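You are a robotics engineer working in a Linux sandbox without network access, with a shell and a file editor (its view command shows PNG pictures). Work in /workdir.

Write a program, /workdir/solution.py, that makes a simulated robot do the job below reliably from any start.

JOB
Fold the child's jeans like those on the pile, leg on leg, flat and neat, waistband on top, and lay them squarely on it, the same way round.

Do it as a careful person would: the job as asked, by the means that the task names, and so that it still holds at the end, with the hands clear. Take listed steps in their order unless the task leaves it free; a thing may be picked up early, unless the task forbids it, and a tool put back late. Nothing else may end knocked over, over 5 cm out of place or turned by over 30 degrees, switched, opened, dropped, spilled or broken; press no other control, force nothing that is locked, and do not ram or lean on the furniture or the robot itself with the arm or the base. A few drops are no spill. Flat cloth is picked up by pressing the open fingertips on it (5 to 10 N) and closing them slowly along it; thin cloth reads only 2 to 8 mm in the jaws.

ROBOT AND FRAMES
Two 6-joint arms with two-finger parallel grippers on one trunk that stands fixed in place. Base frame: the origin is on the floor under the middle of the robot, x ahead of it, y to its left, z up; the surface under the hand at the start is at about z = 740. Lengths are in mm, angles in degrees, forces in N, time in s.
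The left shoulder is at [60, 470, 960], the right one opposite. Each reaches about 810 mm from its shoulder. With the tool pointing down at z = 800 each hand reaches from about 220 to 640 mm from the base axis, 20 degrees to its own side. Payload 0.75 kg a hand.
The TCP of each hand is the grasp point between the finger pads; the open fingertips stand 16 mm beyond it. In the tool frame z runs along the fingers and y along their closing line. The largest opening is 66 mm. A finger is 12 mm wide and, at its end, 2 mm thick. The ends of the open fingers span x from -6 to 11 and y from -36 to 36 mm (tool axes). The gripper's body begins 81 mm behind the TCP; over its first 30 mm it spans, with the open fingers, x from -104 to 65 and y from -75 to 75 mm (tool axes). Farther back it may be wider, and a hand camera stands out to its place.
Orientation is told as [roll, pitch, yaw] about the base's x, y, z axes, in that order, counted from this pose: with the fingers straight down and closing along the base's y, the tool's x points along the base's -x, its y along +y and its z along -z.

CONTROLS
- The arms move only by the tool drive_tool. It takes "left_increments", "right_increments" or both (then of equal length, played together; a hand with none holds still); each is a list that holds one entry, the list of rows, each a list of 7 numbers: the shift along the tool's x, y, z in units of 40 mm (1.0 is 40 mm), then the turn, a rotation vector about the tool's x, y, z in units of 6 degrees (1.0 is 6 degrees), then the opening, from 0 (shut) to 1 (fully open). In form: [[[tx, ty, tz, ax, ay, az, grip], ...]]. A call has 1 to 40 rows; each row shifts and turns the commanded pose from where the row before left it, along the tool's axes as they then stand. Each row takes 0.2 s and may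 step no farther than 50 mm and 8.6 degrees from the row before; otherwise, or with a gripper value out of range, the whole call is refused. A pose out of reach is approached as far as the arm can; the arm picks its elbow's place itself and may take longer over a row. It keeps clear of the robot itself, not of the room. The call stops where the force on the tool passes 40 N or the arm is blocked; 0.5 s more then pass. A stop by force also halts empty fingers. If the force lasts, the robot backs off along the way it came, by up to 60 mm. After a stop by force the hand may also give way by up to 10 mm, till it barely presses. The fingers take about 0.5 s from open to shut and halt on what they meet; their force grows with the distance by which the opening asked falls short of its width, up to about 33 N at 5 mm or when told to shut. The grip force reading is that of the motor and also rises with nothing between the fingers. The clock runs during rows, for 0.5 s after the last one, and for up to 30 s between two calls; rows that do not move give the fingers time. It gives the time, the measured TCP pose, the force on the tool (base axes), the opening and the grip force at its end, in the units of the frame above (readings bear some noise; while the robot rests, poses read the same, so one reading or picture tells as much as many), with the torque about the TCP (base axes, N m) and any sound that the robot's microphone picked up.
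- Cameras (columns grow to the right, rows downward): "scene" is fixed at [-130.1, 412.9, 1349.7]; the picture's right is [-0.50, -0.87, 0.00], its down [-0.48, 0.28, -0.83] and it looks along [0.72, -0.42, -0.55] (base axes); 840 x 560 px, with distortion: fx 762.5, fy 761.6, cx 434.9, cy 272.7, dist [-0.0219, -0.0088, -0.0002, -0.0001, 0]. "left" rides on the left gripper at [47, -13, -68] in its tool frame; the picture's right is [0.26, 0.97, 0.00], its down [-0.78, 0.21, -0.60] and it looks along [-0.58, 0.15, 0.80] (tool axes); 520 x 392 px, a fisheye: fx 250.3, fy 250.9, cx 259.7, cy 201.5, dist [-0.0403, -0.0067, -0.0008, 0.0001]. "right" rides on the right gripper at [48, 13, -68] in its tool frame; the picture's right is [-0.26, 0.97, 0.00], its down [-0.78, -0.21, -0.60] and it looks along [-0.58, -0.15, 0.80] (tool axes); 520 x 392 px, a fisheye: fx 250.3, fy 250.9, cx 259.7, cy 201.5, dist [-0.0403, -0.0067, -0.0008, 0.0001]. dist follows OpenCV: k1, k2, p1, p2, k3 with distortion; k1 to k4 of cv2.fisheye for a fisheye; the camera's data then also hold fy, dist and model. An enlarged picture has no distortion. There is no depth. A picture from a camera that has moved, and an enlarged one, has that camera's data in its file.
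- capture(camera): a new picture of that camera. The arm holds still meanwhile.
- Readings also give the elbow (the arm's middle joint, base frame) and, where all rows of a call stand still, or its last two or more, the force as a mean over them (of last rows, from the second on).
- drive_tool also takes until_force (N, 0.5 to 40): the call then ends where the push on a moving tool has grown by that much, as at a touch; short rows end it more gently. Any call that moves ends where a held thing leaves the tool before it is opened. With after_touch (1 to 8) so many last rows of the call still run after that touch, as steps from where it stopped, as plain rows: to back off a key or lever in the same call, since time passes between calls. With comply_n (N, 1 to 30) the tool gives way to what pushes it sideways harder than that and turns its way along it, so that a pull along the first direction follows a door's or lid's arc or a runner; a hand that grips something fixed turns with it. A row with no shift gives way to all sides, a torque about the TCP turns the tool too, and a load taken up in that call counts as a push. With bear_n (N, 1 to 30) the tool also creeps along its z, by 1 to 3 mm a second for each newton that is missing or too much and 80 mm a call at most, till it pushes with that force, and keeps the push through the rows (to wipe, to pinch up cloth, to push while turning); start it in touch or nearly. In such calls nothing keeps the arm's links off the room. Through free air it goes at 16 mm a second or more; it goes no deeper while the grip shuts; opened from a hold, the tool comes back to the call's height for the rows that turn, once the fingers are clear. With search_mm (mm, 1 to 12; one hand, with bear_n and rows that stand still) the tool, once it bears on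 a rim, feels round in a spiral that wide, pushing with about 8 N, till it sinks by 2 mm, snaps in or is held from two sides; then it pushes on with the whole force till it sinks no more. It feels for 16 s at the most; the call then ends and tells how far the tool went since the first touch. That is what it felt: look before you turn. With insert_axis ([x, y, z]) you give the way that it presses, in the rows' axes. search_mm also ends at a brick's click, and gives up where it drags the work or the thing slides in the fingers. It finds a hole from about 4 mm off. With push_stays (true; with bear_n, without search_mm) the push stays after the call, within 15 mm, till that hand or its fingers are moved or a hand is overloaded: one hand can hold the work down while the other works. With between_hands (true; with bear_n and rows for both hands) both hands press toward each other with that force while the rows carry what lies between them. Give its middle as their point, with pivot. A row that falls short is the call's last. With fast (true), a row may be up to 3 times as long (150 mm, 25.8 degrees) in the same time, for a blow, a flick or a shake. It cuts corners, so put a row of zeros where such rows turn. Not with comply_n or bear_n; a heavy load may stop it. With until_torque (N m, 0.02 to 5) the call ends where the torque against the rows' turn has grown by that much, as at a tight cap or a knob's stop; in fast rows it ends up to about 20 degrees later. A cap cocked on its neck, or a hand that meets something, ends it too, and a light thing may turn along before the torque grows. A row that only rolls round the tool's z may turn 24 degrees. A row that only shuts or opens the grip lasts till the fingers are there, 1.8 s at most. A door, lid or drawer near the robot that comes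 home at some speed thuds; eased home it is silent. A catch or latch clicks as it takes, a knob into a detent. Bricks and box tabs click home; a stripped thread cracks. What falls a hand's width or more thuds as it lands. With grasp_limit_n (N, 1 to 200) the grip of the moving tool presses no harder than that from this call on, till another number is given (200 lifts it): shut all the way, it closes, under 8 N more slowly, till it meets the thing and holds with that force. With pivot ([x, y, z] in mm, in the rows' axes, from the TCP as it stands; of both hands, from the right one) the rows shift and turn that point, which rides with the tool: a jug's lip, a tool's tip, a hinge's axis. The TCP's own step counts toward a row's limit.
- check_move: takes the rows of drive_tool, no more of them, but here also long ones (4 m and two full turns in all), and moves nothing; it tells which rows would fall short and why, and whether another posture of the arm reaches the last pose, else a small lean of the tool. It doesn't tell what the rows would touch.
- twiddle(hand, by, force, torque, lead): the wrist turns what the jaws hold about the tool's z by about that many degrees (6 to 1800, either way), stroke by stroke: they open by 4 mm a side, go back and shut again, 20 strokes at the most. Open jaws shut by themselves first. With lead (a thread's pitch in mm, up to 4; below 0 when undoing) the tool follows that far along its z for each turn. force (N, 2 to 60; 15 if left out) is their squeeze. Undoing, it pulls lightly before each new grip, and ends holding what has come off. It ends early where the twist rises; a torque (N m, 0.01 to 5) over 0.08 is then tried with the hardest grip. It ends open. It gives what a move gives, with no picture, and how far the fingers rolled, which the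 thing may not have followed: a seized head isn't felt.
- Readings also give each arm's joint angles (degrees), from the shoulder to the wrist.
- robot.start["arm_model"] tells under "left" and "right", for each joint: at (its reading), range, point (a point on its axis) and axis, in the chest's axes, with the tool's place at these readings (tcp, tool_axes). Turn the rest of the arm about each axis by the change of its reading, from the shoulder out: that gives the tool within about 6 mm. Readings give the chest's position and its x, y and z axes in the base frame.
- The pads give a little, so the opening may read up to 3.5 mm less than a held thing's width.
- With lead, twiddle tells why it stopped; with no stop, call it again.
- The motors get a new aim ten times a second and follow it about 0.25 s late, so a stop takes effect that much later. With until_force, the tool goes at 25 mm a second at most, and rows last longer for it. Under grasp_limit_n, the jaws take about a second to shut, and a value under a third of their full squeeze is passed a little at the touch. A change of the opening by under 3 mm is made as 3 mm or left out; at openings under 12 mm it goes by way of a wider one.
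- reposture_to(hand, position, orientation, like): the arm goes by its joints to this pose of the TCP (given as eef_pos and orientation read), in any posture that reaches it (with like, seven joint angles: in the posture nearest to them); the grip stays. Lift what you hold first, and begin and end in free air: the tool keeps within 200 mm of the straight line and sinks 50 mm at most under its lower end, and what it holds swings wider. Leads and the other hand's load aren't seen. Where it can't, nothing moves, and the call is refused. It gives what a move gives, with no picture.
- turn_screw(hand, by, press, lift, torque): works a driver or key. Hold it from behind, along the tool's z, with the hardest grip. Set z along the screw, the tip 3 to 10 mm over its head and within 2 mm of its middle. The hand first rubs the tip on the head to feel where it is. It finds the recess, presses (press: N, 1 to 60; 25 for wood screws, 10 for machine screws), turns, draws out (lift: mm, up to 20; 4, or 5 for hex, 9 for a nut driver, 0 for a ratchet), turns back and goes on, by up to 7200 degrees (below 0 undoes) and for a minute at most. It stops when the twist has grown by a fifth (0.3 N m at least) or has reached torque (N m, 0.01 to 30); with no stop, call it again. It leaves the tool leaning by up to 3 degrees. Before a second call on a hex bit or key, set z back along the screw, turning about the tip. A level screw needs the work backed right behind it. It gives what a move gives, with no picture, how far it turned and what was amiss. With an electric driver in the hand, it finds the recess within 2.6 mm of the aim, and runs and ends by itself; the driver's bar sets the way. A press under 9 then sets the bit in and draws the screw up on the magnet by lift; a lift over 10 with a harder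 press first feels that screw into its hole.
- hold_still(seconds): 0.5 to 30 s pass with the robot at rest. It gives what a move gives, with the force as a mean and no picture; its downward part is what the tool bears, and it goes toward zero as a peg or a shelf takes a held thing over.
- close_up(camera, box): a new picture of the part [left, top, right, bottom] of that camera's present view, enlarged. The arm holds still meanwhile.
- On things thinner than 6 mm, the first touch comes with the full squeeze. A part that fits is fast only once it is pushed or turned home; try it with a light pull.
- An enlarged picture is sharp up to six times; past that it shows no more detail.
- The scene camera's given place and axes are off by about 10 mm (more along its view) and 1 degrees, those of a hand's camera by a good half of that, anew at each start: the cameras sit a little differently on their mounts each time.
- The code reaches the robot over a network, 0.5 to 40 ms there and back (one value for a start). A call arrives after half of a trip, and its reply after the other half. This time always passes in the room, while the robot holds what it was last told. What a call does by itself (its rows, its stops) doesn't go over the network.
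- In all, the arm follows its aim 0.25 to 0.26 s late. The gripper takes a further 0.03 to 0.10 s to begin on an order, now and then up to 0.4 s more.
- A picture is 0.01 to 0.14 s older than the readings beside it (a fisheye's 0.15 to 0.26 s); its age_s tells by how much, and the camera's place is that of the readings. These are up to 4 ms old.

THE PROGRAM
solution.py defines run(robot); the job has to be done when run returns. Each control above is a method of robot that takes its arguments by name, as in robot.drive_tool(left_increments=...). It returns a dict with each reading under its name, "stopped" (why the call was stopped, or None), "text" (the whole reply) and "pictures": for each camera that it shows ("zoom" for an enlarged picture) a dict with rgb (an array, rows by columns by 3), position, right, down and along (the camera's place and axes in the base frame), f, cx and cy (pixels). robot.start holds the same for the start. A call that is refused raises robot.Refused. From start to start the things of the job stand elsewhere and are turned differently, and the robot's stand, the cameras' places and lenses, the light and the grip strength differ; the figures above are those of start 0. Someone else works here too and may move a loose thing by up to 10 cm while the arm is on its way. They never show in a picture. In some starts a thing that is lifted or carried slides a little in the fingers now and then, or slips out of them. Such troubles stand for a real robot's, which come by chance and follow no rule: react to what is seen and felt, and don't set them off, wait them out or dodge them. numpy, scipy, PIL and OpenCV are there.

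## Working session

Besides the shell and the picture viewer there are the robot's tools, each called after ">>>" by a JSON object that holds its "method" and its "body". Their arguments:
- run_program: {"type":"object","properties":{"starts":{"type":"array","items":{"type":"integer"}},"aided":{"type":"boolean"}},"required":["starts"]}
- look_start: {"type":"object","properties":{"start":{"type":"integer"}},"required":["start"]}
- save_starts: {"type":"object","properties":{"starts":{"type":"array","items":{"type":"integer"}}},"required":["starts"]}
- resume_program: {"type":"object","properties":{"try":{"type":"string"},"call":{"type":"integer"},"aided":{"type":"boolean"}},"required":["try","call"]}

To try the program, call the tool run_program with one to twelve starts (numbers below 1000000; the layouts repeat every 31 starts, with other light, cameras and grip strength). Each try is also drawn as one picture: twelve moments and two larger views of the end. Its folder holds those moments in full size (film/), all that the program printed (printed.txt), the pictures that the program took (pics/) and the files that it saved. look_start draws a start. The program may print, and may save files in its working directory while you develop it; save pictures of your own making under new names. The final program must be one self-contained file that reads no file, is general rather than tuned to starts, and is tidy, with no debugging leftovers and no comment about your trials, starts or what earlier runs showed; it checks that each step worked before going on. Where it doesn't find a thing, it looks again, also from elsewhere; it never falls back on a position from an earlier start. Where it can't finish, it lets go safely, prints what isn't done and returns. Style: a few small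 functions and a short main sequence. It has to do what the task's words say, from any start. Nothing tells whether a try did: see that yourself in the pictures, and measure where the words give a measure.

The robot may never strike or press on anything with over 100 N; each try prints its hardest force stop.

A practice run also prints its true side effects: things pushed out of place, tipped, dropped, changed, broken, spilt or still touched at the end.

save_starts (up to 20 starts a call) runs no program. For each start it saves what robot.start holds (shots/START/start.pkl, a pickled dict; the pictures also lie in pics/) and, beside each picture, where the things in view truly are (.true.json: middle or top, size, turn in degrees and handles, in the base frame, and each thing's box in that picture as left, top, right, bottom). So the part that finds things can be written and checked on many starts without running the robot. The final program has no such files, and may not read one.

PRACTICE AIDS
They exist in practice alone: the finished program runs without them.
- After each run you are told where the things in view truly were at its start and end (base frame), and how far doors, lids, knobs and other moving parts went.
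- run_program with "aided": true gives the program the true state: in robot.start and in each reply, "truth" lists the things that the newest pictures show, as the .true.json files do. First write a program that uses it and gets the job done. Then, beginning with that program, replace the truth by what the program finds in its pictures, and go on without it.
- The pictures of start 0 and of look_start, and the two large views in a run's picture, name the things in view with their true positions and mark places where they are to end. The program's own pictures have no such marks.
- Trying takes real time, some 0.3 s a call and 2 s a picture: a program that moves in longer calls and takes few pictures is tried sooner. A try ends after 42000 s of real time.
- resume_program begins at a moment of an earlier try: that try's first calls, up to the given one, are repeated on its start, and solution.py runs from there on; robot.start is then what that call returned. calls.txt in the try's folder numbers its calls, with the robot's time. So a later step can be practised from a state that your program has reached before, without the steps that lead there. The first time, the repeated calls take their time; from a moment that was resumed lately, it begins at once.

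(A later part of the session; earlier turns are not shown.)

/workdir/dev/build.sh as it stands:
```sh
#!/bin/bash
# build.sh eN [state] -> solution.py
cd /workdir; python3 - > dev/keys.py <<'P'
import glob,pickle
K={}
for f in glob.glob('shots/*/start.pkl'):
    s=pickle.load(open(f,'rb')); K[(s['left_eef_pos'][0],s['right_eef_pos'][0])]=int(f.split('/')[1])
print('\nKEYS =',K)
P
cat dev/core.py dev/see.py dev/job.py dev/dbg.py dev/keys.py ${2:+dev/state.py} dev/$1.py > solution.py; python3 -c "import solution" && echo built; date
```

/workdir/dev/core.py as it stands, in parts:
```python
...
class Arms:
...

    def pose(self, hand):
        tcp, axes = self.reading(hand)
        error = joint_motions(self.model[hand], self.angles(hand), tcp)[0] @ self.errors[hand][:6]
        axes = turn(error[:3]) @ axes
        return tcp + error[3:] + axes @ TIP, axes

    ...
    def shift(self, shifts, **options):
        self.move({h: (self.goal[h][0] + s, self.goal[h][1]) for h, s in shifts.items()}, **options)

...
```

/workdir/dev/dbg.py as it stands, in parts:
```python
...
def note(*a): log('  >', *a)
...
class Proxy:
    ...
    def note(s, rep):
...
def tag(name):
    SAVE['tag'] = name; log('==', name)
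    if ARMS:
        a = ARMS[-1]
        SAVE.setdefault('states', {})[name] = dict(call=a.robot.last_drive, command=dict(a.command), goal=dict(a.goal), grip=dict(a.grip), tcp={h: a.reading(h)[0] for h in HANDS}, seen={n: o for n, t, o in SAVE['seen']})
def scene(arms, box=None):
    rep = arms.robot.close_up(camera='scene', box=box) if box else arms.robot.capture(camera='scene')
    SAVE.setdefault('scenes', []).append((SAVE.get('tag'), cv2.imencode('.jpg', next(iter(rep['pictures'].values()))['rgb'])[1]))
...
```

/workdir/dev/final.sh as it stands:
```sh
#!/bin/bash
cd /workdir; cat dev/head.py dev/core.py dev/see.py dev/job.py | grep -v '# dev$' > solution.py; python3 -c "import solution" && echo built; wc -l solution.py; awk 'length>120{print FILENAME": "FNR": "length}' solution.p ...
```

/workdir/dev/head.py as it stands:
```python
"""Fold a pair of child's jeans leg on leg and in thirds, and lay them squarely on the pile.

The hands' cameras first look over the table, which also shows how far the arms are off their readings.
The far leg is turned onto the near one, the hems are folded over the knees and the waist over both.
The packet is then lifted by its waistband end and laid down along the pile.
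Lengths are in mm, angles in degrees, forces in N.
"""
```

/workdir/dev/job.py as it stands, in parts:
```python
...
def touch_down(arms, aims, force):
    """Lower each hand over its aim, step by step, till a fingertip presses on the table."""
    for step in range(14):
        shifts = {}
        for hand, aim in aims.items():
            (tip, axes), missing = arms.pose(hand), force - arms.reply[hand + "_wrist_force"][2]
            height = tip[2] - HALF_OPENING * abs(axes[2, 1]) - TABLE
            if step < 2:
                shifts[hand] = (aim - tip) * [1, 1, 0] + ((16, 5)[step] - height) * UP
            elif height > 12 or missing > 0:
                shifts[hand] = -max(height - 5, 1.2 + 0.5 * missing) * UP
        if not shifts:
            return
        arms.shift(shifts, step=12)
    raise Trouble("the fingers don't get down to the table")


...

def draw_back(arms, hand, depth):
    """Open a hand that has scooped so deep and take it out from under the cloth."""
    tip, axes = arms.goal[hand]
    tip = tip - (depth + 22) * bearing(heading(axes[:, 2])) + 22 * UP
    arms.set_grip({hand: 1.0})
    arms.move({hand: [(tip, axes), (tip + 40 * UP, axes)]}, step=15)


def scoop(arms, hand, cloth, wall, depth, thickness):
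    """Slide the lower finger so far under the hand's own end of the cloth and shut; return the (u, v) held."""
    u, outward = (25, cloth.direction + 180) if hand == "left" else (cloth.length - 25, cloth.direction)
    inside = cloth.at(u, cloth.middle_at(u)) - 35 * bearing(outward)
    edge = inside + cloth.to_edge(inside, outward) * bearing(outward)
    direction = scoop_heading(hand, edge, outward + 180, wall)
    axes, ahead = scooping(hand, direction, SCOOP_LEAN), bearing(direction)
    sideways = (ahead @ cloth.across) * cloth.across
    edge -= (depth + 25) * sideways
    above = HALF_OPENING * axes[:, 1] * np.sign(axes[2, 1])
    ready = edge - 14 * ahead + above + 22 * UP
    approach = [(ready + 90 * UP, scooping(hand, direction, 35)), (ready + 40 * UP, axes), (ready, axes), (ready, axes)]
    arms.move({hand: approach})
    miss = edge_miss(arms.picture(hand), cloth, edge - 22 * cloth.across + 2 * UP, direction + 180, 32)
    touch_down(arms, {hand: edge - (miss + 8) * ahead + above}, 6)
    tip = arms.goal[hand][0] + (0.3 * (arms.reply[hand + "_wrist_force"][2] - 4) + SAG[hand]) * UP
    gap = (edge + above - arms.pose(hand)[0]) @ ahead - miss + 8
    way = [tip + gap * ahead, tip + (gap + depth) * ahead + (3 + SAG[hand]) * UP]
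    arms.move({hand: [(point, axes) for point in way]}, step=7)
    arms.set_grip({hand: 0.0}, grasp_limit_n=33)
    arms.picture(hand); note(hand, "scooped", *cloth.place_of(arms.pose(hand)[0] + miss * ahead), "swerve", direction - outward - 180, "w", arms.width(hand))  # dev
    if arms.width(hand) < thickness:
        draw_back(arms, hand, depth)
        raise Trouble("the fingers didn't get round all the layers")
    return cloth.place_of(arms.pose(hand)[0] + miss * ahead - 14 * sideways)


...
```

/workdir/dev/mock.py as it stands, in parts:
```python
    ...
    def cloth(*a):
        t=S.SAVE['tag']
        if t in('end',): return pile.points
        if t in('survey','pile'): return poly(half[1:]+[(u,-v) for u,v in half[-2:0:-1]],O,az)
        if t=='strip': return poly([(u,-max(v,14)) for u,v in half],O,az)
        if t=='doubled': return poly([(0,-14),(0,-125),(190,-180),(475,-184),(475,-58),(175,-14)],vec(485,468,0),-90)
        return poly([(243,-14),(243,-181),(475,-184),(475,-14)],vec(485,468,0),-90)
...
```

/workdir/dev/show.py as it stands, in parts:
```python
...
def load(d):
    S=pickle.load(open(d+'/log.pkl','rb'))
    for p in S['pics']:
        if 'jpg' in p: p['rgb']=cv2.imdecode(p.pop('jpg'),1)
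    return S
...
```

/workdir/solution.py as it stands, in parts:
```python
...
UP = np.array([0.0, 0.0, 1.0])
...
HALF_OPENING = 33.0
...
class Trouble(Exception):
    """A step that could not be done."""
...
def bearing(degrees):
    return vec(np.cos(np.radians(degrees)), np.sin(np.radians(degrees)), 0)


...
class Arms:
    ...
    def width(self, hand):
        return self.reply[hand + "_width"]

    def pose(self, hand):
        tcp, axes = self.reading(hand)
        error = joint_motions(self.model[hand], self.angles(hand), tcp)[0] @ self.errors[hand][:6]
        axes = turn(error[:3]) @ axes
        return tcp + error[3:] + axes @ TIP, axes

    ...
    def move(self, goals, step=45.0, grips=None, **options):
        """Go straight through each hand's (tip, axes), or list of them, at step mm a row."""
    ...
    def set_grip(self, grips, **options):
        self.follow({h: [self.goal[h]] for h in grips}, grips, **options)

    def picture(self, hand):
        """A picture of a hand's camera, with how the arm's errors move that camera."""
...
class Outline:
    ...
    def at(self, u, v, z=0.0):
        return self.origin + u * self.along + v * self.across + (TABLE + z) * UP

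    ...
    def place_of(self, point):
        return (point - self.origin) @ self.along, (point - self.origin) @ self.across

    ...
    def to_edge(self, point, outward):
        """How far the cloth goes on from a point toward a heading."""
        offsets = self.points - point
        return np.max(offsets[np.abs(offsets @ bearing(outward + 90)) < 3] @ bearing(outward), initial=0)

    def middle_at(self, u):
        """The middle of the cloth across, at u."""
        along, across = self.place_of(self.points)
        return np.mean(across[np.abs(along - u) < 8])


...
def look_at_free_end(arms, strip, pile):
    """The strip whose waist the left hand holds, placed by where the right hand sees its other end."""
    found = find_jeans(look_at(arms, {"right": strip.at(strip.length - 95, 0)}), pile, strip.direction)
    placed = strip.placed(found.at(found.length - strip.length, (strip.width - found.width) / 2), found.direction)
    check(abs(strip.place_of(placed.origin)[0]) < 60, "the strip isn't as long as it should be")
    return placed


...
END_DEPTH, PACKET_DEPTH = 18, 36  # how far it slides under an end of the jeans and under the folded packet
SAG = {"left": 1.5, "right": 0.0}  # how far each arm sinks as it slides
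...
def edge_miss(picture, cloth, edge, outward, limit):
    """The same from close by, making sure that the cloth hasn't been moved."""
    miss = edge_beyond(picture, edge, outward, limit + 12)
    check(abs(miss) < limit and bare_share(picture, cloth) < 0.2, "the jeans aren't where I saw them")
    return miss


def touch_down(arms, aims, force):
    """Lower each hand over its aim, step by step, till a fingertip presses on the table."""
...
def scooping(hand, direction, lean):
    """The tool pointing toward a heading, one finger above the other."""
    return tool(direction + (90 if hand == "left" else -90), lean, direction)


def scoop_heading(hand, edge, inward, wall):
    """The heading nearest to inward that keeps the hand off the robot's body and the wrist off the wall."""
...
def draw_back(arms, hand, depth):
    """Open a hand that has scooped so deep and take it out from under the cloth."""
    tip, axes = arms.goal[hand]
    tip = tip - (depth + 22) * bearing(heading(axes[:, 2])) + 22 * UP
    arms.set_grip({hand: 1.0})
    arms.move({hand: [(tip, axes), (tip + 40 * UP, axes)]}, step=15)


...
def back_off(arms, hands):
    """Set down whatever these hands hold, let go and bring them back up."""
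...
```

>>> {"method": "resume_program", "body": {"try": "047_start2101", "call": 63}}

```text
start 2101: the program ran to its end; ended at 74 s after 3 calls; force stops 1, the hardest at 40 N; side effects: wash jeans is still touched; picture: runs/048_start2101/film.png
truly, at the start (base frame, mm): small jeans middle [449.0, 132.0, 744.0], its own corners (two of the hem, then the upper outer ends) [[218.0, -158.0, 749.0], [590.0, -210.0, 749.0], [620.0, 436.0, 748.0], [371.0, 470.0, 751.0]], the middle of its top edge [494.0, 454.0, 742.0], 100% lying open; folded jeans middle [513.0, -346.0, 779.0], turned -88.0 degrees; folded jeans middle [507.0, -348.0, 753.0], turned -91.0 degrees
truly, at the end (base frame, mm): small jeans middle [345.0, 145.0, 749.0], its own corners (two of the hem, then the upper outer ends) [[217.0, -156.0, 748.0], [229.0, -148.0, 767.0], [371.0, 425.0, 790.0], [383.0, 460.0, 772.0]], the middle of its top edge [462.0, 436.0, 785.0], 50% lying open; folded jeans middle [513.0, -346.0, 779.0], turned -88.0 degrees; folded jeans middle [507.0, -348.0, 753.0], turned -91.0 degrees; pitcher middle [803.0, 510.0, 825.0], turned -99.0 degrees
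t: 73.3
left_eef_pos: [426.7, 416.7, 784.0]
left_orientation: [-2.1, 1.4, -26.6]
left_wrist_force: [0.0, -1.4, -0.3]
left_moment: [-0.05, 0.04, 0.03]
left_width: 5.6
left_gripper_force: 29.0
left_joint angles: [7.5, 24.6, 0.0, 113.9, 2.3, 43.6, -20.8]
left_elbow: [236.8, 447.0, 1208.0]
right_eef_pos: [277.0, -159.4, 778.8]
right_orientation: [59.3, -0.9, -4.9]
right_wrist_force: [-0.7, 2.1, 0.7]
right_moment: [-0.16, 0.08, -0.05]
right_width: 65.4
right_gripper_force: 0.1
right_joint angles: [34.8, 33.0, 0.0, 141.0, 127.2, 55.5, -85.5]
right_elbow: [235.1, -348.1, 1179.0]
right joints allow a turn about the tool's z of: [130.0, -90.0]
chest position: [0.0, 0.1, 959.9]
chest axes: [[1.0, 0.0, 0.0], [0.0, 1.0, 0.0], [0.0, 0.0, 1.0]]
stops so far: 1, the hardest at 40 N
stopped in row 5 (right hand): the force on the tool passed its limit at 40 N (the readings are from after the stop); the commanded pose is now the measured one
t: 74.4
left_eef_pos: [426.8, 417.2, 784.0]
left_orientation: [-1.8, 1.5, -26.5]
left_wrist_force: [0.6, -1.3, -0.5]
left_mean force: [-0.22, -0.39, -0.15]
left_moment: [-0.12, 0.08, 0.02]
left_width: 5.6
left_gripper_force: 29.0
left_joint angles: [7.5, 24.6, 0.0, 113.9, 1.8, 43.6, -20.3]
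left_elbow: [236.8, 447.0, 1208.0]
right_eef_pos: [277.0, -159.5, 778.8]
right_orientation: [59.3, -0.9, -4.9]
right_wrist_force: [0.6, 2.2, 0.0]
right_mean force: [0.77, 1.81, 0.23]
right_moment: [-0.1, 0.05, -0.02]
right_width: 65.7
right_gripper_force: 0.0
right_joint angles: [34.8, 33.0, 0.0, 141.0, 127.2, 55.6, -85.5]
right_elbow: [235.1, -348.1, 1179.0]
chest position: [0.0, 0.1, 959.9]
chest axes: [[1.0, 0.0, 0.0], [0.0, 1.0, 0.0], [0.0, 0.0, 1.0]]
stops so far: 1, the hardest at 40 N
```

```bash
cd /workdir && cp dev/solution_047.py solution.py; ls runs/048_start2101/pics; python3 - <<'E'
import cv2,glob,numpy as np,json
fs=['/workdir/runs/047_start2101/pics/068_right.png']+sorted(glob.glob('/workdir/runs/048_start2101/pics/*right.png'))[-1:]+['/workdir/runs/047_start2101/pics/106_right.png']
ims=[cv2.resize(cv2.imread(f),(620,467),interpolation=cv2.INTER_CUBIC) for f in fs]
for f in fs: print(f,json.load(open(f[:-4]+'.json'))['position'])
sc=cv2.imread(sorted(glob.glob('/workdir/runs/048_start2101/pics/*scene.png'))[-1])
sc=cv2.resize(sc[0:300,0:560],(1120,600),interpolation=cv2.INTER_CUBIC); sc=np.pad(sc,((0,0),(0,1860-1120),(0,0)))
cv2.imwrite('/workdir/view/a.png',np.vstack([np.hstack(ims),sc]))
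E
grep -l "passed its limit" runs/0[2-4]*/log.txt | while read f; do echo $f; grep -B3 "passed its limit" $f | grep -v truth | cut -c1-130; done | tail -70
```

```text
075_right.json
075_right.png
076_scene.json
076_scene.png
/workdir/runs/047_start2101/pics/068_right.png [214.5, -219.6, 845.9]
/workdir/runs/048_start2101/pics/075_right.png [221.7, -204.3, 823.5]
/workdir/runs/047_start2101/pics/106_right.png [218.1, -178.5, 826.7]
  > TROUBLE a move was stopped (stopped in row 4 (left hand): the force on the tool passed its limit at 42 N (the readings are fro
--
#68 t=73.2 l goal=[313, 383, 773] off=[-3, -1, 2] ang=1 F=[-2, -1, 4] w=66.1
#69 t=73.9 l goal=[313, 383, 768] off=[-3, 0, 4] ang=1 F=[-7, 4, 17] w=64.4
#71 t=75.4 l goal=[313, 353, 771] off=[4, 23, 1] ang=2 F=[2, -3, 2] w=65.5
   !! stopped in row 5 (left hand): the force on the tool passed its limit at 40 N (the readings are from after the stop); the com
  > TROUBLE a move was stopped (stopped in row 5 (left hand): the force on the tool passed its limit at 40 N (the readings are fro
--
#85 t=90.7 l goal=[315, 382, 773] off=[-3, 0, 1] ang=1 F=[-2, 0, 3] w=66.1
#86 t=91.4 l goal=[315, 382, 768] off=[-3, 1, 4] ang=1 F=[-7, 5, 20] w=64.4
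#88 t=92.6 l goal=[315, 351, 771] off=[2, 27, 2] ang=1 F=[0, -3, 2] w=65.5
   !! stopped in row 4 (left hand): the force on the tool passed its limit at 40 N (the readings are from after the stop); the com
  > TROUBLE a move was stopped (stopped in row 4 (left hand): the force on the tool passed its limit at 40 N (the readings are fro
runs/021_start3/log.txt
#54 t=57.5 l goal=[327, 456, 766] off=[2, -4, 4] ang=0 F=[-6, 0, 7] w=65.5
#55 t=58.2 l goal=[327, 456, 762] off=[1, -3, 7] ang=1 F=[-8, 3, 16] w=64.5
#57 t=59.8 l goal=[333, 414, 765] off=[5, 28, 4] ang=2 F=[0, -4, 2] w=65.5
   !! stopped in row 6 (left hand): the force on the tool passed its limit at 40 N (the readings are from after the stop); the com
  > TROUBLE a move was stopped (stopped in row 6 (left hand): the force on the tool passed its limit at 40 N (the readings are fro
--
#72 t=75.8 l goal=[334, 453, 768] off=[-3, -1, 1] ang=1 F=[-5, 2, 8] w=65.5
#73 t=76.5 l goal=[334, 453, 766] off=[-3, -1, 3] ang=1 F=[-8, 2, 16] w=64.7
#75 t=78.2 l goal=[339, 411, 769] off=[0, 33, 1] ang=2 F=[2, -3, 3] w=65.3
   !! stopped in row 6 (left hand): the force on the tool passed its limit at 40 N (the readings are from after the stop); the com
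  > TROUBLE a move was stopped (stopped in row 6 (left hand): the force on the tool passed its limit at 40 N (the readings are fro
--
#91 t=94.8 l goal=[335, 452, 766] off=[-3, -1, 3] ang=1 F=[-8, 2, 16] w=64.7
#93 t=96.7 l goal=[340, 410, 769] off=[1, 25, 0] ang=2 F=[0, -3, 1] w=65.5
   !! stopped in row 7 (left hand): the force on the tool passed its limit at 40 N (the readings are from after the stop); the com
  > TROUBLE a move was stopped (stopped in row 7 (left hand): the force on the tool passed its limit at 40 N (the readings are fro
runs/021_start7/log.txt
#52 t=56.8 l goal=[294, 396, 764] off=[7, -1, 5] ang=1 F=[-1, 5, 10] w=65.2
#53 t=57.5 l goal=[294, 396, 762] off=[7, 0, 6] ang=1 F=[-3, 6, 16] w=64.4
#55 t=59.0 l goal=[299, 356, 765] off=[8, 31, 4] ang=2 F=[1, -3, 3] w=64.8
   !! stopped in row 5 (left hand): the force on the tool passed its limit at 40 N (the readings are from after the stop); the com
  > TROUBLE a move was stopped (stopped in row 5 (left hand): the force on the tool passed its limit at 40 N (the readings are fro
--
#70 t=75.4 l goal=[304, 398, 768] off=[-3, -2, 1] ang=1 F=[-4, 1, 7] w=65.2
#71 t=76.2 l goal=[304, 398, 765] off=[-3, -1, 3] ang=1 F=[-6, 4, 21] w=63.4
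#73 t=77.5 l goal=[310, 356, 768] off=[-6, 38, 1] ang=1 F=[1, 0, 5] w=64.4
   !! stopped in row 4 (left hand): the force on the tool passed its limit at 40 N (the readings are from after the stop); the com
  > TROUBLE a move was stopped (stopped in row 4 (left hand): the force on the tool passed its limit at 40 N (the readings are fro
--
#88 t=93.8 l goal=[303, 396, 768] off=[-2, 0, 1] ang=0 F=[-5, 2, 10] w=65.2
#89 t=94.6 l goal=[303, 396, 766] off=[-2, 0, 3] ang=1 F=[-5, 5, 16] w=64.4
#91 t=96.1 l goal=[309, 355, 769] off=[0, 34, 0] ang=1 F=[2, -3, 3] w=64.8
   !! stopped in row 5 (left hand): the force on the tool passed its limit at 40 N (the readings are from after the stop); the com
  > TROUBLE a move was stopped (stopped in row 5 (left hand): the force on the tool passed its limit at 40 N (the readings are fro
runs/030_start3031/log.txt
#149 t=164.3 r goal=[297, -115, 771] off=[-3, -3, 0] ang=1 F=[-3, -4, 10] w=65.6
#150 t=165.8 r goal=[302, -82, 776] off=[-2, -24, -5] ang=1 F=[2, 2, -1] w=66.0
   !! stopped in row 5 (right hand): the force on the tool passed its limit at 40 N (the readings are from after the stop); the co
  > HEM TROUBLE a move was stopped (stopped in row 5 (right hand): the force on the tool passed its limit at 40 N (the readings ar
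runs/038_start224/log.txt
#54 t=57.9 l goal=[300, 409, 763] off=[1, -5, 6] ang=1 F=[-4, -2, 6] w=65.8
#55 t=58.6 l goal=[300, 409, 762] off=[1, -4, 7] ang=1 F=[-6, 3, 10] w=65.0
#56 t=60.3 l goal=[305, 374, 767] off=[6, 19, 2] ang=2 F=[0, -2, 1] w=65.8
   !! stopped in row 6 (left hand): the force on the tool passed its limit at 40 N (the readings are from after the stop); the com
  > TROUBLE a move was stopped (stopped in row 6 (left hand): the force on the tool passed its limit at 40 N (the readings are fro
runs/040_start317/log.txt
#53 t=55.9 l goal=[296, 406, 764] off=[3, -4, 5] ang=1 F=[-3, -1, 7] w=65.5
#54 t=57.7 l goal=[300, 372, 767] off=[9, 13, 2] ang=2 F=[0, 0, 1] w=65.5
   !! stopped in row 6 (left hand): the force on the tool passed its limit at 40 N (the readings are from after the stop); the com
  > TROUBLE a move was stopped (stopped in row 6 (left hand): the force on the tool passed its limit at 40 N (the readings are fro
runs/041_start224/log.txt
#54 t=59.4 l goal=[301, 412, 764] off=[2, -5, 6] ang=1 F=[-4, -1, 5] w=65.8
#55 t=60.2 l goal=[301, 412, 762] off=[3, -4, 7] ang=1 F=[-4, 0, 12] w=64.3
#56 t=61.5 l goal=[306, 377, 768] off=[5, 24, 2] ang=2 F=[1, -2, 1] w=65.5
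   !! stopped in row 5 (left hand): the force on the tool passed its limit at 40 N (the readings are from after the stop); the com
  > TROUBLE a move was stopped (stopped in row 5 (left hand): the force on the tool passed its limit at 40 N (the readings are fro
```

View /workdir/view/a.png

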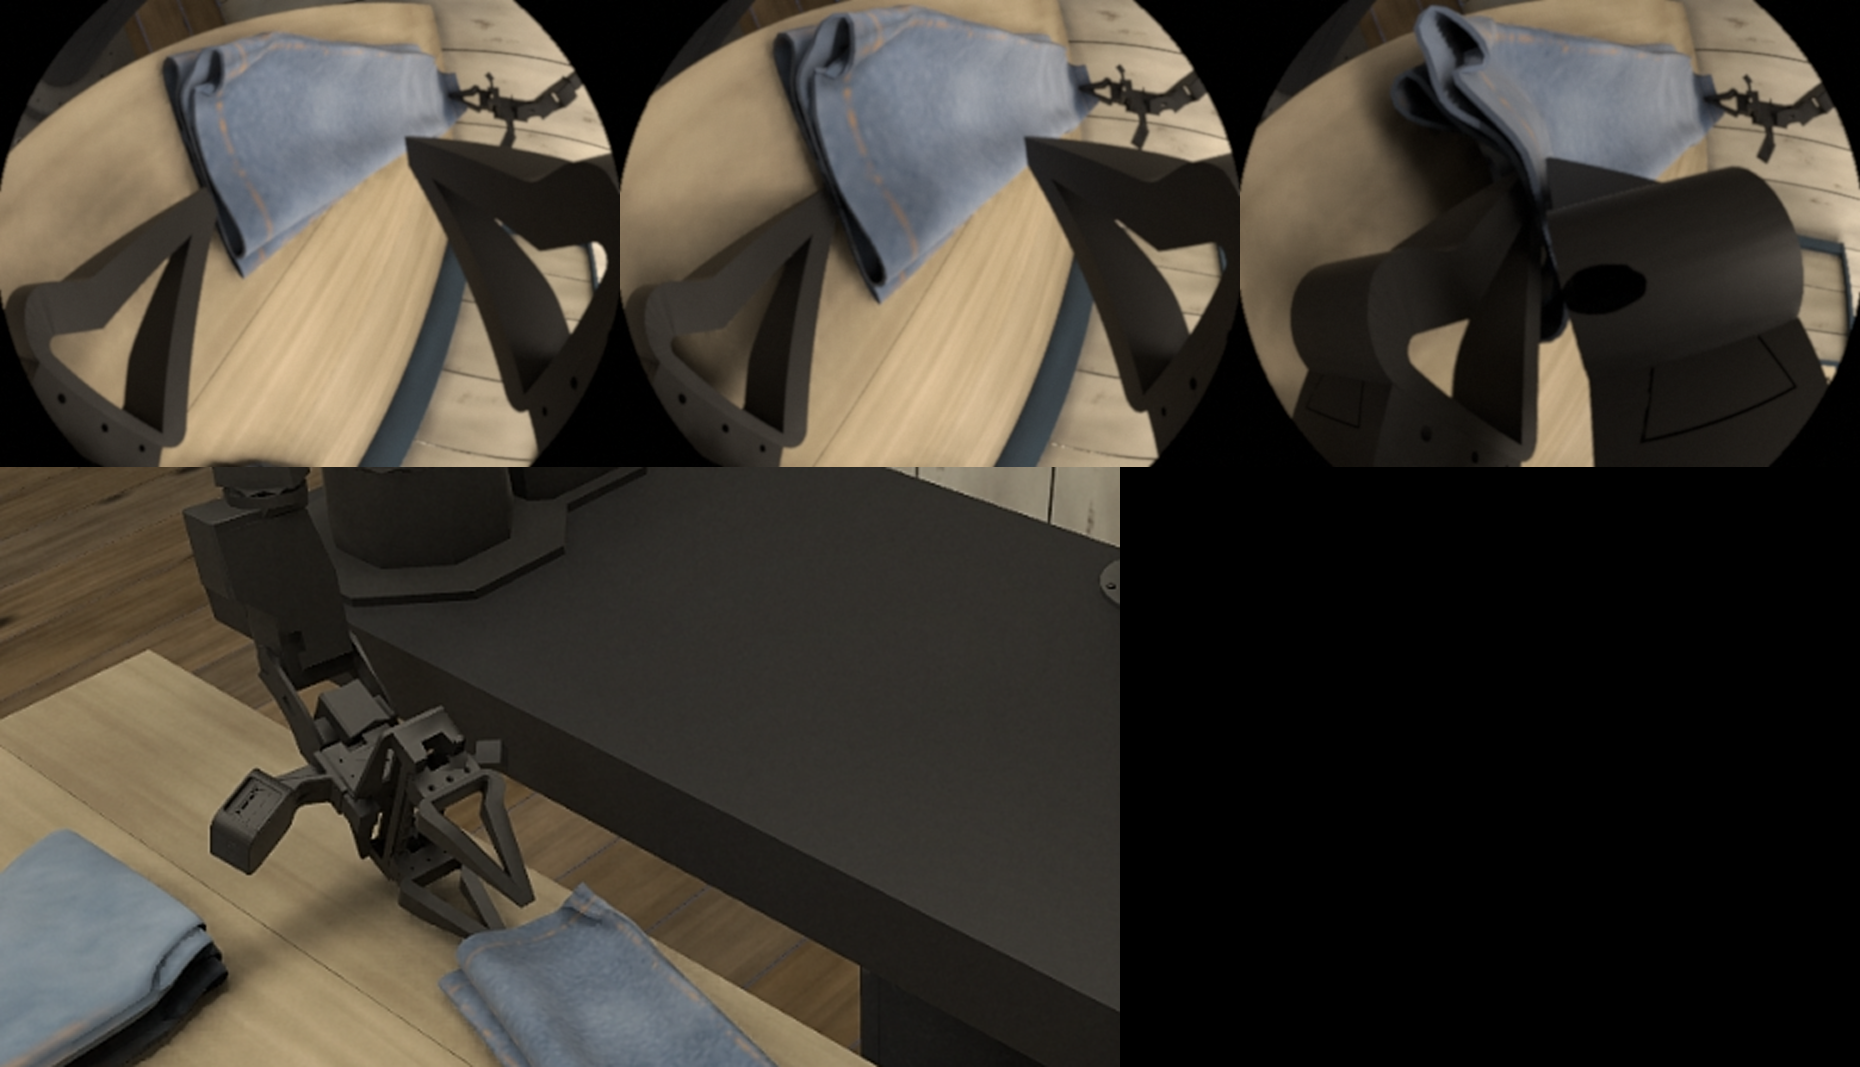

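```bash
cd /workdir/dev && cat > e17.py <<'E'
VAR = {}
def once(name): return False
class Finished(Exception): pass
SPLIT = True
def scoop(arms, hand, cloth, wall, depth, thickness):
    u, outward = (25, cloth.direction + 180) if hand == "left" else (cloth.length - 25, cloth.direction)
    inside = cloth.at(u, cloth.middle_at(u)) - 35 * bearing(outward)
    edge = inside + cloth.to_edge(inside, outward) * bearing(outward)
    direction = scoop_heading(hand, edge, outward + 180, wall)
    axes, ahead = scooping(hand, direction, SCOOP_LEAN), bearing(direction)
    sideways = (ahead @ cloth.across) * cloth.across
    edge -= (depth + 25) * sideways
    above = HALF_OPENING * axes[:, 1] * np.sign(axes[2, 1])
    ready = edge - 14 * ahead + above + 22 * UP
    approach = [(ready + 90 * UP, scooping(hand, direction, 35)), (ready + 40 * UP, axes), (ready, axes), (ready, axes)]
    arms.move({hand: approach})
    miss = edge_miss(arms.picture(hand), cloth, edge - 22 * cloth.across + 2 * UP, direction + 180, 32)
    touch_down(arms, {hand: edge - (miss + 8) * ahead + above}, 6)
    f0 = arms.reply[hand + "_wrist_force"][2]; p0 = arms.pose(hand)[0]
    tip = arms.goal[hand][0] + (0.3 * (f0 - 4) + SAG[hand]) * UP
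    gap = (edge + above - arms.pose(hand)[0]) @ ahead - miss + 8
    note("KIND", hand, SCOOP_LEAN, SPLIT, "f0", f0, "gap", gap)
    if SPLIT:
        arms.move({hand: (tip + gap * ahead, axes)}, step=7)
        f1 = arms.reply[hand + "_wrist_force"][2]
        note("MID", "f1", f1, "lag", gap - (arms.pose(hand)[0] - p0) @ ahead)
        rise = 3 + SAG[hand] + 0.2 * max(f1 - 10, 0)
        arms.move({hand: (tip + (gap + depth) * ahead + rise * UP, axes)}, step=7)
    else:
        arms.move({hand: [(tip + gap * ahead, axes), (tip + (gap + depth) * ahead + (3 + SAG[hand]) * UP, axes)]}, step=7)
    arms.set_grip({hand: 0.0}, grasp_limit_n=33)
    note("W", arms.width(hand))
    if arms.width(hand) < thickness:
        draw_back(arms, hand, depth)
        raise Trouble("the fingers didn't get round all the layers")
    return cloth.place_of(arms.pose(hand)[0] + miss * ahead - 14 * sideways)
_left = layer_left_behind
def layer_left_behind(arms, hand):
    r = _left(arms, hand); note("LEFT?", r); return r
def take_hems(arms, strip, pile, wall):
    global SPLIT, SCOOP_LEAN
    tag("hem"); strip = look_at_free_end(arms, strip, pile)
    first = int(arms.robot.start['left_eef_pos'][0] * 10) % 3
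    for k in range(9):
        SCOOP_LEAN, SPLIT = [(59, False), (59, True), (61.5, True)][(first + k) % 3]
        try:
            scoop(arms, "right", strip, wall, END_DEPTH, 2.5); layer_left_behind(arms, "right"); draw_back(arms, "right", END_DEPTH)
        except Trouble as trouble:
            note("HEM TROUBLE", trouble); back_off(arms, ["right"]); strip = look_at_free_end(arms, strip, pile)
    raise Finished()
E
./build.sh e17
```

```text
built
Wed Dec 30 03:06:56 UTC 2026
```

>>> {"method": "run_program", "body": {"starts": [2101,2072,3031,55,86,117,148,179,57,150,224,317], "aided": true}}

```text
start 2101: the program ran to its end; ended at 175 s after 158 calls; force stops 0; side effects: wash jeans is still touched; picture: runs/049_start2101/film.png
truly, at the start (base frame, mm): small jeans middle [449.0, 132.0, 744.0], its own corners (two of the hem, then the upper outer ends) [[218.0, -158.0, 749.0], [590.0, -210.0, 749.0], [620.0, 436.0, 748.0], [371.0, 470.0, 751.0]], the middle of its top edge [494.0, 454.0, 742.0], 100% lying open; folded jeans middle [513.0, -346.0, 779.0], turned -88.0 degrees; folded jeans middle [507.0, -348.0, 753.0], turned -91.0 degrees
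truly, at the end (base frame, mm): small jeans middle [344.0, 152.0, 749.0], its own corners (two of the hem, then the upper outer ends) [[220.0, -151.0, 745.0], [220.0, -140.0, 762.0], [370.0, 447.0, 787.0], [379.0, 470.0, 766.0]], the middle of its top edge [464.0, 441.0, 795.0], 50% lying open; folded jeans middle [513.0, -346.0, 779.0], turned -88.0 degrees; folded jeans middle [507.0, -348.0, 753.0], turned -91.0 degrees

start 2072: the program ran to its end; ended at 183 s after 167 calls; force stops 0; side effects: wash jeans is still touched; picture: runs/049_start2072/film.png
truly, at the start (base frame, mm): small jeans middle [371.0, 66.0, 745.0], its own corners (two of the hem, then the upper outer ends) [[186.0, -254.0, 749.0], [556.0, -254.0, 750.0], [497.0, 390.0, 748.0], [247.0, 389.0, 751.0]], the middle of its top edge [370.0, 391.0, 742.0], 100% lying open; folded jeans middle [378.0, -348.0, 780.0], turned -74.0 degrees; folded jeans middle [371.0, -357.0, 753.0], turned -77.0 degrees; pitcher middle [703.0, 510.0, 825.0], turned -99.0 degrees
truly, at the end (base frame, mm): small jeans middle [296.0, 242.0, 750.0], its own corners (two of the hem, then the upper outer ends) [[221.0, -73.0, 743.0], [212.0, -62.0, 761.0], [285.0, 519.0, 806.0], [295.0, 557.0, 775.0]], the middle of its top edge [387.0, 556.0, 782.0], 50% lying open; folded jeans middle [375.0, -344.0, 779.0], turned -73.0 degrees; folded jeans middle [371.0, -357.0, 753.0], turned -77.0 degrees; pitcher middle [703.0, 510.0, 825.0], turned -99.0 degrees

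start 3031: the program ran to its end; ended at 179 s after 165 calls; force stops 0; side effects: wash jeans is still touched; picture: runs/049_start3031/film.png
truly, at the start (base frame, mm): small jeans middle [449.0, 132.0, 744.0], its own corners (two of the hem, then the upper outer ends) [[218.0, -158.0, 749.0], [590.0, -210.0, 749.0], [620.0, 436.0, 748.0], [371.0, 470.0, 751.0]], the middle of its top edge [494.0, 454.0, 742.0], 100% lying open; folded jeans middle [513.0, -346.0, 779.0], turned -88.0 degrees
truly, at the end (base frame, mm): small jeans middle [349.0, 150.0, 750.0], its own corners (two of the hem, then the upper outer ends) [[224.0, -153.0, 742.0], [227.0, -144.0, 765.0], [376.0, 426.0, 792.0], [380.0, 465.0, 773.0]], the middle of its top edge [462.0, 441.0, 788.0], 51% lying open; folded jeans middle [513.0, -346.0, 779.0], turned -88.0 degrees; folded jeans middle [507.0, -348.0, 753.0], turned -91.0 degrees; pitcher middle [803.0, 510.0, 825.0], turned -99.0 degrees

start 55: the program ran to its end; ended at 177 s after 169 calls; force stops 0; side effects: wash jeans is still touched; picture: runs/049_start55/film.png
truly, at the start (base frame, mm): small jeans middle [449.0, 132.0, 744.0], its own corners (two of the hem, then the upper outer ends) [[218.0, -158.0, 749.0], [590.0, -210.0, 749.0], [620.0, 436.0, 748.0], [371.0, 470.0, 751.0]], the middle of its top edge [494.0, 454.0, 742.0], 100% lying open; folded jeans middle [513.0, -346.0, 779.0], turned -88.0 degrees; folded jeans middle [507.0, -348.0, 753.0], turned -91.0 degrees
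truly, at the end (base frame, mm): small jeans middle [344.0, 150.0, 749.0], its own corners (two of the hem, then the upper outer ends) [[222.0, -153.0, 743.0], [216.0, -142.0, 758.0], [369.0, 451.0, 780.0], [379.0, 465.0, 770.0]], the middle of its top edge [463.0, 438.0, 801.0], 50% lying open; folded jeans middle [513.0, -346.0, 779.0], turned -88.0 degrees; folded jeans middle [507.0, -348.0, 753.0], turned -91.0 degrees; pitcher middle [803.0, 510.0, 825.0], turned -99.0 degrees

start 86: the program ran to its end; ended at 179 s after 163 calls; force stops 0; side effects: wash jeans is still touched; picture: runs/049_start86/film.png
truly, at the start (base frame, mm): small jeans middle [449.0, 132.0, 744.0], its own corners (two of the hem, then the upper outer ends) [[218.0, -158.0, 749.0], [590.0, -210.0, 749.0], [620.0, 436.0, 748.0], [371.0, 470.0, 751.0]], the middle of its top edge [494.0, 454.0, 742.0], 100% lying open; folded jeans middle [513.0, -346.0, 779.0], turned -88.0 degrees; folded jeans middle [507.0, -348.0, 753.0], turned -91.0 degrees
truly, at the end (base frame, mm): small jeans middle [350.0, 147.0, 750.0], its own corners (two of the hem, then the upper outer ends) [[221.0, -152.0, 744.0], [229.0, -146.0, 764.0], [386.0, 421.0, 794.0], [384.0, 463.0, 775.0]], the middle of its top edge [468.0, 437.0, 787.0], 51% lying open; folded jeans middle [513.0, -346.0, 779.0], turned -88.0 degrees; folded jeans middle [507.0, -348.0, 753.0], turned -91.0 degrees

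start 117: the program ran to its end; ended at 174 s after 163 calls; force stops 0; side effects: wash jeans is still touched; picture: runs/049_start117/film.png
truly, at the start (base frame, mm): small jeans middle [449.0, 132.0, 744.0], its own corners (two of the hem, then the upper outer ends) [[218.0, -158.0, 749.0], [590.0, -210.0, 749.0], [620.0, 436.0, 748.0], [371.0, 470.0, 751.0]], the middle of its top edge [494.0, 454.0, 742.0], 100% lying open; pitcher middle [803.0, 510.0, 825.0], turned -99.0 degrees
truly, at the end (base frame, mm): small jeans middle [347.0, 152.0, 749.0], its own corners (two of the hem, then the upper outer ends) [[221.0, -151.0, 744.0], [223.0, -144.0, 763.0], [376.0, 437.0, 789.0], [380.0, 468.0, 768.0]], the middle of its top edge [468.0, 441.0, 794.0], 50% lying open; folded jeans middle [513.0, -346.0, 779.0], turned -88.0 degrees; folded jeans middle [507.0, -348.0, 753.0], turned -91.0 degrees; pitcher middle [803.0, 510.0, 825.0], turned -99.0 degrees

start 148: the program ran to its end; ended at 181 s after 165 calls; force stops 0; side effects: wash jeans is still touched; picture: runs/049_start148/film.png
truly, at the start (base frame, mm): small jeans middle [449.0, 132.0, 744.0], its own corners (two of the hem, then the upper outer ends) [[218.0, -158.0, 749.0], [590.0, -210.0, 749.0], [620.0, 436.0, 748.0], [371.0, 470.0, 751.0]], the middle of its top edge [494.0, 454.0, 742.0], 100% lying open; folded jeans middle [513.0, -346.0, 779.0], turned -88.0 degrees; folded jeans middle [507.0, -348.0, 753.0], turned -91.0 degrees
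truly, at the end (base frame, mm): small jeans middle [352.0, 155.0, 749.0], its own corners (two of the hem, then the upper outer ends) [[228.0, -146.0, 743.0], [225.0, -140.0, 759.0], [383.0, 442.0, 787.0], [384.0, 474.0, 762.0]], the middle of its top edge [472.0, 447.0, 792.0], 52% lying open; folded jeans middle [513.0, -346.0, 779.0], turned -88.0 degrees; folded jeans middle [507.0, -348.0, 753.0], turned -91.0 degrees

start 179: the program ran to its end; ended at 192 s after 175 calls; force stops 0; side effects: wash jeans is still touched; picture: runs/049_start179/film.png
truly, at the start (base frame, mm): small jeans middle [449.0, 132.0, 744.0], its own corners (two of the hem, then the upper outer ends) [[218.0, -158.0, 749.0], [590.0, -210.0, 749.0], [620.0, 436.0, 748.0], [371.0, 470.0, 751.0]], the middle of its top edge [494.0, 454.0, 742.0], 100% lying open; folded jeans middle [513.0, -346.0, 779.0], turned -88.0 degrees; folded jeans middle [507.0, -348.0, 753.0], turned -91.0 degrees
truly, at the end (base frame, mm): small jeans middle [349.0, 152.0, 749.0], its own corners (two of the hem, then the upper outer ends) [[220.0, -150.0, 745.0], [224.0, -141.0, 763.0], [381.0, 442.0, 787.0], [382.0, 468.0, 768.0]], the middle of its top edge [476.0, 444.0, 792.0], 51% lying open; folded jeans middle [513.0, -346.0, 779.0], turned -88.0 degrees; folded jeans middle [507.0, -348.0, 753.0], turned -91.0 degrees; pitcher middle [803.0, 510.0, 825.0], turned -99.0 degrees

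start 57: the program ran to its end; ended at 178 s after 166 calls; force stops 0; side effects: wash jeans is still touched; picture: runs/049_start57/film.png
truly, at the start (base frame, mm): small jeans middle [371.0, 66.0, 745.0], its own corners (two of the hem, then the upper outer ends) [[186.0, -254.0, 749.0], [556.0, -254.0, 750.0], [498.0, 390.0, 748.0], [247.0, 389.0, 751.0]], the middle of its top edge [370.0, 391.0, 742.0], 100% lying open; folded jeans middle [378.0, -348.0, 780.0], turned -74.0 degrees; folded jeans middle [371.0, -357.0, 753.0], turned -77.0 degrees; pitcher middle [703.0, 510.0, 825.0], turned -99.0 degrees
truly, at the end (base frame, mm): small jeans middle [292.0, 235.0, 749.0], its own corners (two of the hem, then the upper outer ends) [[217.0, -84.0, 743.0], [214.0, -69.0, 762.0], [285.0, 505.0, 806.0], [279.0, 549.0, 774.0]], the middle of its top edge [377.0, 551.0, 774.0], 51% lying open; folded jeans middle [375.0, -344.0, 779.0], turned -73.0 degrees; folded jeans middle [371.0, -357.0, 753.0], turned -77.0 degrees; pitcher middle [703.0, 510.0, 825.0], turned -99.0 degrees

start 150: the program ran to its end; ended at 184 s after 167 calls; force stops 0; side effects: wash jeans is still touched; picture: runs/049_start150/film.png
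truly, at the start (base frame, mm): small jeans middle [371.0, 66.0, 745.0], its own corners (two of the hem, then the upper outer ends) [[186.0, -254.0, 749.0], [556.0, -254.0, 750.0], [498.0, 390.0, 748.0], [247.0, 389.0, 751.0]], the middle of its top edge [370.0, 391.0, 742.0], 100% lying open; pitcher middle [703.0, 510.0, 825.0], turned -99.0 degrees
truly, at the end (base frame, mm): small jeans middle [294.0, 242.0, 750.0], its own corners (two of the hem, then the upper outer ends) [[214.0, -76.0, 744.0], [218.0, -57.0, 762.0], [286.0, 514.0, 809.0], [288.0, 556.0, 774.0]], the middle of its top edge [381.0, 556.0, 780.0], 51% lying open; folded jeans middle [375.0, -345.0, 779.0], turned -73.0 degrees; folded jeans middle [371.0, -357.0, 753.0], turned -77.0 degrees; pitcher middle [703.0, 510.0, 825.0], turned -99.0 degrees

start 224: the program ran to its end; ended at 181 s after 169 calls; force stops 0; side effects: wash jeans is still touched; picture: runs/049_start224/film.png
truly, at the start (base frame, mm): small jeans middle [413.0, 95.0, 744.0], its own corners (two of the hem, then the upper outer ends) [[283.0, -252.0, 749.0], [653.0, -188.0, 749.0], [484.0, 436.0, 748.0], [236.0, 393.0, 751.0]], the middle of its top edge [358.0, 415.0, 742.0], 100% lying open; pitcher middle [753.0, 510.0, 825.0], turned -99.0 degrees
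truly, at the end (base frame, mm): small jeans middle [309.0, 197.0, 749.0], its own corners (two of the hem, then the upper outer ends) [[291.0, -128.0, 742.0], [286.0, -118.0, 759.0], [245.0, 476.0, 801.0], [244.0, 508.0, 770.0]], the middle of its top edge [342.0, 522.0, 778.0], 51% lying open; folded jeans middle [403.0, -388.0, 779.0], turned -63.0 degrees; folded jeans middle [399.0, -397.0, 753.0], turned -65.0 degrees; pitcher middle [753.0, 510.0, 825.0], turned -99.0 degrees

start 317: the program ran to its end; ended at 179 s after 169 calls; force stops 0; side effects: wash jeans is still touched; picture: runs/049_start317/film.png
truly, at the start (base frame, mm): small jeans middle [413.0, 95.0, 744.0], its own corners (two of the hem, then the upper outer ends) [[283.0, -252.0, 749.0], [653.0, -188.0, 749.0], [484.0, 436.0, 748.0], [236.0, 393.0, 751.0]], the middle of its top edge [358.0, 415.0, 742.0], 100% lying open; folded jeans middle [403.0, -388.0, 779.0], turned -63.0 degrees; folded jeans middle [399.0, -397.0, 753.0], turned -65.0 degrees
truly, at the end (base frame, mm): small jeans middle [312.0, 203.0, 749.0], its own corners (two of the hem, then the upper outer ends) [[286.0, -125.0, 744.0], [293.0, -109.0, 760.0], [258.0, 473.0, 803.0], [246.0, 512.0, 771.0]], the middle of its top edge [344.0, 529.0, 772.0], 52% lying open; folded jeans middle [403.0, -388.0, 779.0], turned -63.0 degrees; folded jeans middle [399.0, -397.0, 753.0], turned -65.0 degrees; pitcher middle [753.0, 510.0, 825.0], turned -99.0 degrees
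```

```bash
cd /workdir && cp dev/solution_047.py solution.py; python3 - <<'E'
import re,glob,numpy as np,collections
K=collections.defaultdict(list)
for d in sorted(glob.glob('/workdir/runs/049_*')):
    t=open(d+'/log.txt').read()
    for k,b in enumerate(t.split('> KIND')[1:]):
        h,lean,split,_,f0,_,gap=b.split('\n')[0].split()
        m=re.search(r'MID f1 (\S+) lag (\S+)',b); l=re.search(r'LEFT\? (\S+)',b); w=re.search(r'> W (\S+)',b)
        K[h,lean,split].append((d[-5:],float(f0),float(gap),*(map(float,m.groups()) if m else (np.nan,np.nan)),l[1]=='True' if l else None,float(w[1])))
    print(d[-9:],re.findall('TROUBLE.*',t))
for k,v in K.items():
    a=np.array([x[1:5] for x in v]); print(k,len(v),'left behind',sum(bool(x[5]) for x in v),'gap',a[:,1].mean().round(1))
    print('  f0',np.sort(a[:,0]).round().astype(int).tolist())
    if k[2]=='True': print('  f1',np.sort(a[:,2]).round().astype(int).tolist()); print('  lag',np.sort(a[:,3]).round().astype(int).tolist()); print('  high',[x for x in v if x[3]>11])
E
```

```text
_start117 []
_start148 []
_start150 []
_start179 []
start2072 []
start2101 []
_start224 []
start3031 []
_start317 []
9_start55 []
9_start57 []
9_start86 []
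('left', '59', 'True') 13 left behind 1 gap 16.1
  f0 [6, 6, 6, 7, 7, 7, 7, 8, 8, 9, 9, 9, 12]
  f1 [0, 0, 0, 3, 5, 8, 8, 9, 9, 9, 10, 10, 10]
  lag [1, 2, 6, 6, 6, 8, 9, 9, 9, 9, 11, 12, 12]
  high []
('right', '59', 'False') 36 left behind 2 gap 15.0
  f0 [6, 7, 7, 7, 7, 7, 7, 7, 7, 7, 7, 8, 8, 8, 8, 8, 8, 8, 8, 8, 8, 9, 9, 9, 9, 9, 9, 10, 10, 10, 10, 10, 10, 10, 11, 11]
('right', '59', 'True') 36 left behind 2 gap 15.0
  f0 [6, 6, 6, 6, 7, 7, 7, 7, 7, 7, 7, 8, 8, 8, 8, 8, 8, 8, 8, 8, 8, 8, 9, 9, 9, 9, 10, 10, 10, 11, 11, 12, 12, 12, 13, 15]
  f1 [1, 2, 2, 2, 2, 3, 3, 3, 3, 3, 3, 3, 3, 3, 3, 4, 4, 4, 4, 4, 4, 4, 4, 4, 4, 4, 4, 4, 5, 6, 6, 9, 10, 16, 16, 18]
  lag [-1, 0, 0, 0, 0, 0, 0, 0, 0, 0, 1, 1, 1, 1, 1, 1, 1, 1, 1, 1, 1, 1, 1, 1, 2, 2, 2, 2, 2, 3, 3, 3, 4, 4, 4, 5]
  high [('rt117', 7.6, 14.7, 16.2, 2.2, False, 5.3), ('rt179', 10.8, 14.9, 17.5, 4.0, False, 5.0), ('t3031', 12.3, 14.8, 16.3, 3.9, False, 4.8)]
('right', '61.5', 'True') 36 left behind 2 gap 15.1
  f0 [6, 6, 6, 7, 7, 7, 7, 7, 7, 7, 8, 8, 8, 8, 8, 8, 8, 8, 8, 8, 8, 8, 9, 9, 9, 9, 9, 9, 10, 10, 10, 10, 10, 10, 11, 13]
  f1 [1, 2, 2, 3, 3, 3, 3, 3, 3, 3, 3, 3, 3, 3, 4, 4, 4, 4, 4, 4, 4, 4, 4, 4, 5, 5, 6, 6, 6, 7, 8, 9, 11, 11, 12, 12]
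  lag [-1, 0, 0, 0, 0, 0, 0, 0, 0, 0, 0, 1, 1, 1, 1, 1, 1, 1, 1, 1, 1, 1, 2, 2, 2, 3, 3, 3, 3, 4, 4, 5, 5, 5, 5, 6]
  high [('rt117', 8.7, 15.3, 11.1, 4.6, False, 5.0), ('rt148', 9.8, 14.1, 12.0, 4.9, False, 3.4), ('t2101', 8.7, 14.4, 12.5, 4.6, False, 5.0)]
```

```bash
cd /workdir/dev && cp job.py job_047.py && python3 - <<'E'
s=open('job.py').read()
old='''    tip = arms.goal[hand][0] + (0.3 * (arms.reply[hand + "_wrist_force"][2] - 4) + SAG[hand]) * UP
    gap = (edge + above - arms.pose(hand)[0]) @ ahead - miss + 8
    way = [tip + gap * ahead, tip + (gap + depth) * ahead + (3 + SAG[hand]) * UP]
    arms.move({hand: [(point, axes) for point in way]}, step=7)
'''
new='''    gap = (edge + above - arms.pose(hand)[0]) @ ahead - miss + 8
    slide_under(arms, hand, gap * ahead, depth * ahead)
'''
assert s.count(old)==1; s=s.replace(old,new)
old='def draw_back(arms, hand, depth):'
new='''def slide_under(arms, hand, to_cloth, under_cloth):
    """Push the lower fingertip along the table to the cloth and on under it, easing it up if it sticks."""
    arms.shift({hand: to_cloth + (SAG[hand] + 0.3 * (arms.press(hand) - 4)) * UP}, step=7)
    arms.shift({hand: under_cloth + (SAG[hand] + 3 + 0.2 * max(arms.press(hand) - 10, 0)) * UP}, step=7)


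'''+old
assert s.count(old)==1; s=s.replace(old,new)
old='force - arms.reply[hand + "_wrist_force"][2]'
assert s.count(old)==1; s=s.replace(old,'force - arms.press(hand)')
open('job.py','w').write(s)
c=open('core.py').read()
old='''    def pose(self, hand):
'''
new='''    def press(self, hand):
        return self.reply[hand + "_wrist_force"][2]

'''+old
assert c.count(old)==1; open('core_047.py','w').write(c); open('core.py','w').write(c.replace(old,new))
E
./final.sh; cd ..; diff dev/solution_047.py solution.py; cp solution.py dev/solution_050.py; python3 -m pyflakes solution.py 2>&1 | head
```

```text
built
1005 solution.py
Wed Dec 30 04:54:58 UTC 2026
110a111,113
>     def press(self, hand):
>         return self.reply[hand + "_wrist_force"][2]
> 
621c624
<             (tip, axes), missing = arms.pose(hand), force - arms.reply[hand + "_wrist_force"][2]
---
>             (tip, axes), missing = arms.pose(hand), force - arms.press(hand)
688a692,697
> def slide_under(arms, hand, to_cloth, under_cloth):
>     """Push the lower fingertip along the table to the cloth and on under it, easing it up if it sticks."""
>     arms.shift({hand: to_cloth + (SAG[hand] + 0.3 * (arms.press(hand) - 4)) * UP}, step=7)
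>     arms.shift({hand: under_cloth + (SAG[hand] + 3 + 0.2 * max(arms.press(hand) - 10, 0)) * UP}, step=7)
> 
> 
712d720
<     tip = arms.goal[hand][0] + (0.3 * (arms.reply[hand + "_wrist_force"][2] - 4) + SAG[hand]) * UP
714,715c722
<     way = [tip + gap * ahead, tip + (gap + depth) * ahead + (3 + SAG[hand]) * UP]
<     arms.move({hand: [(point, axes) for point in way]}, step=7)
---
>     slide_under(arms, hand, gap * ahead, depth * ahead)
python3.13: No module named pyflakes
```

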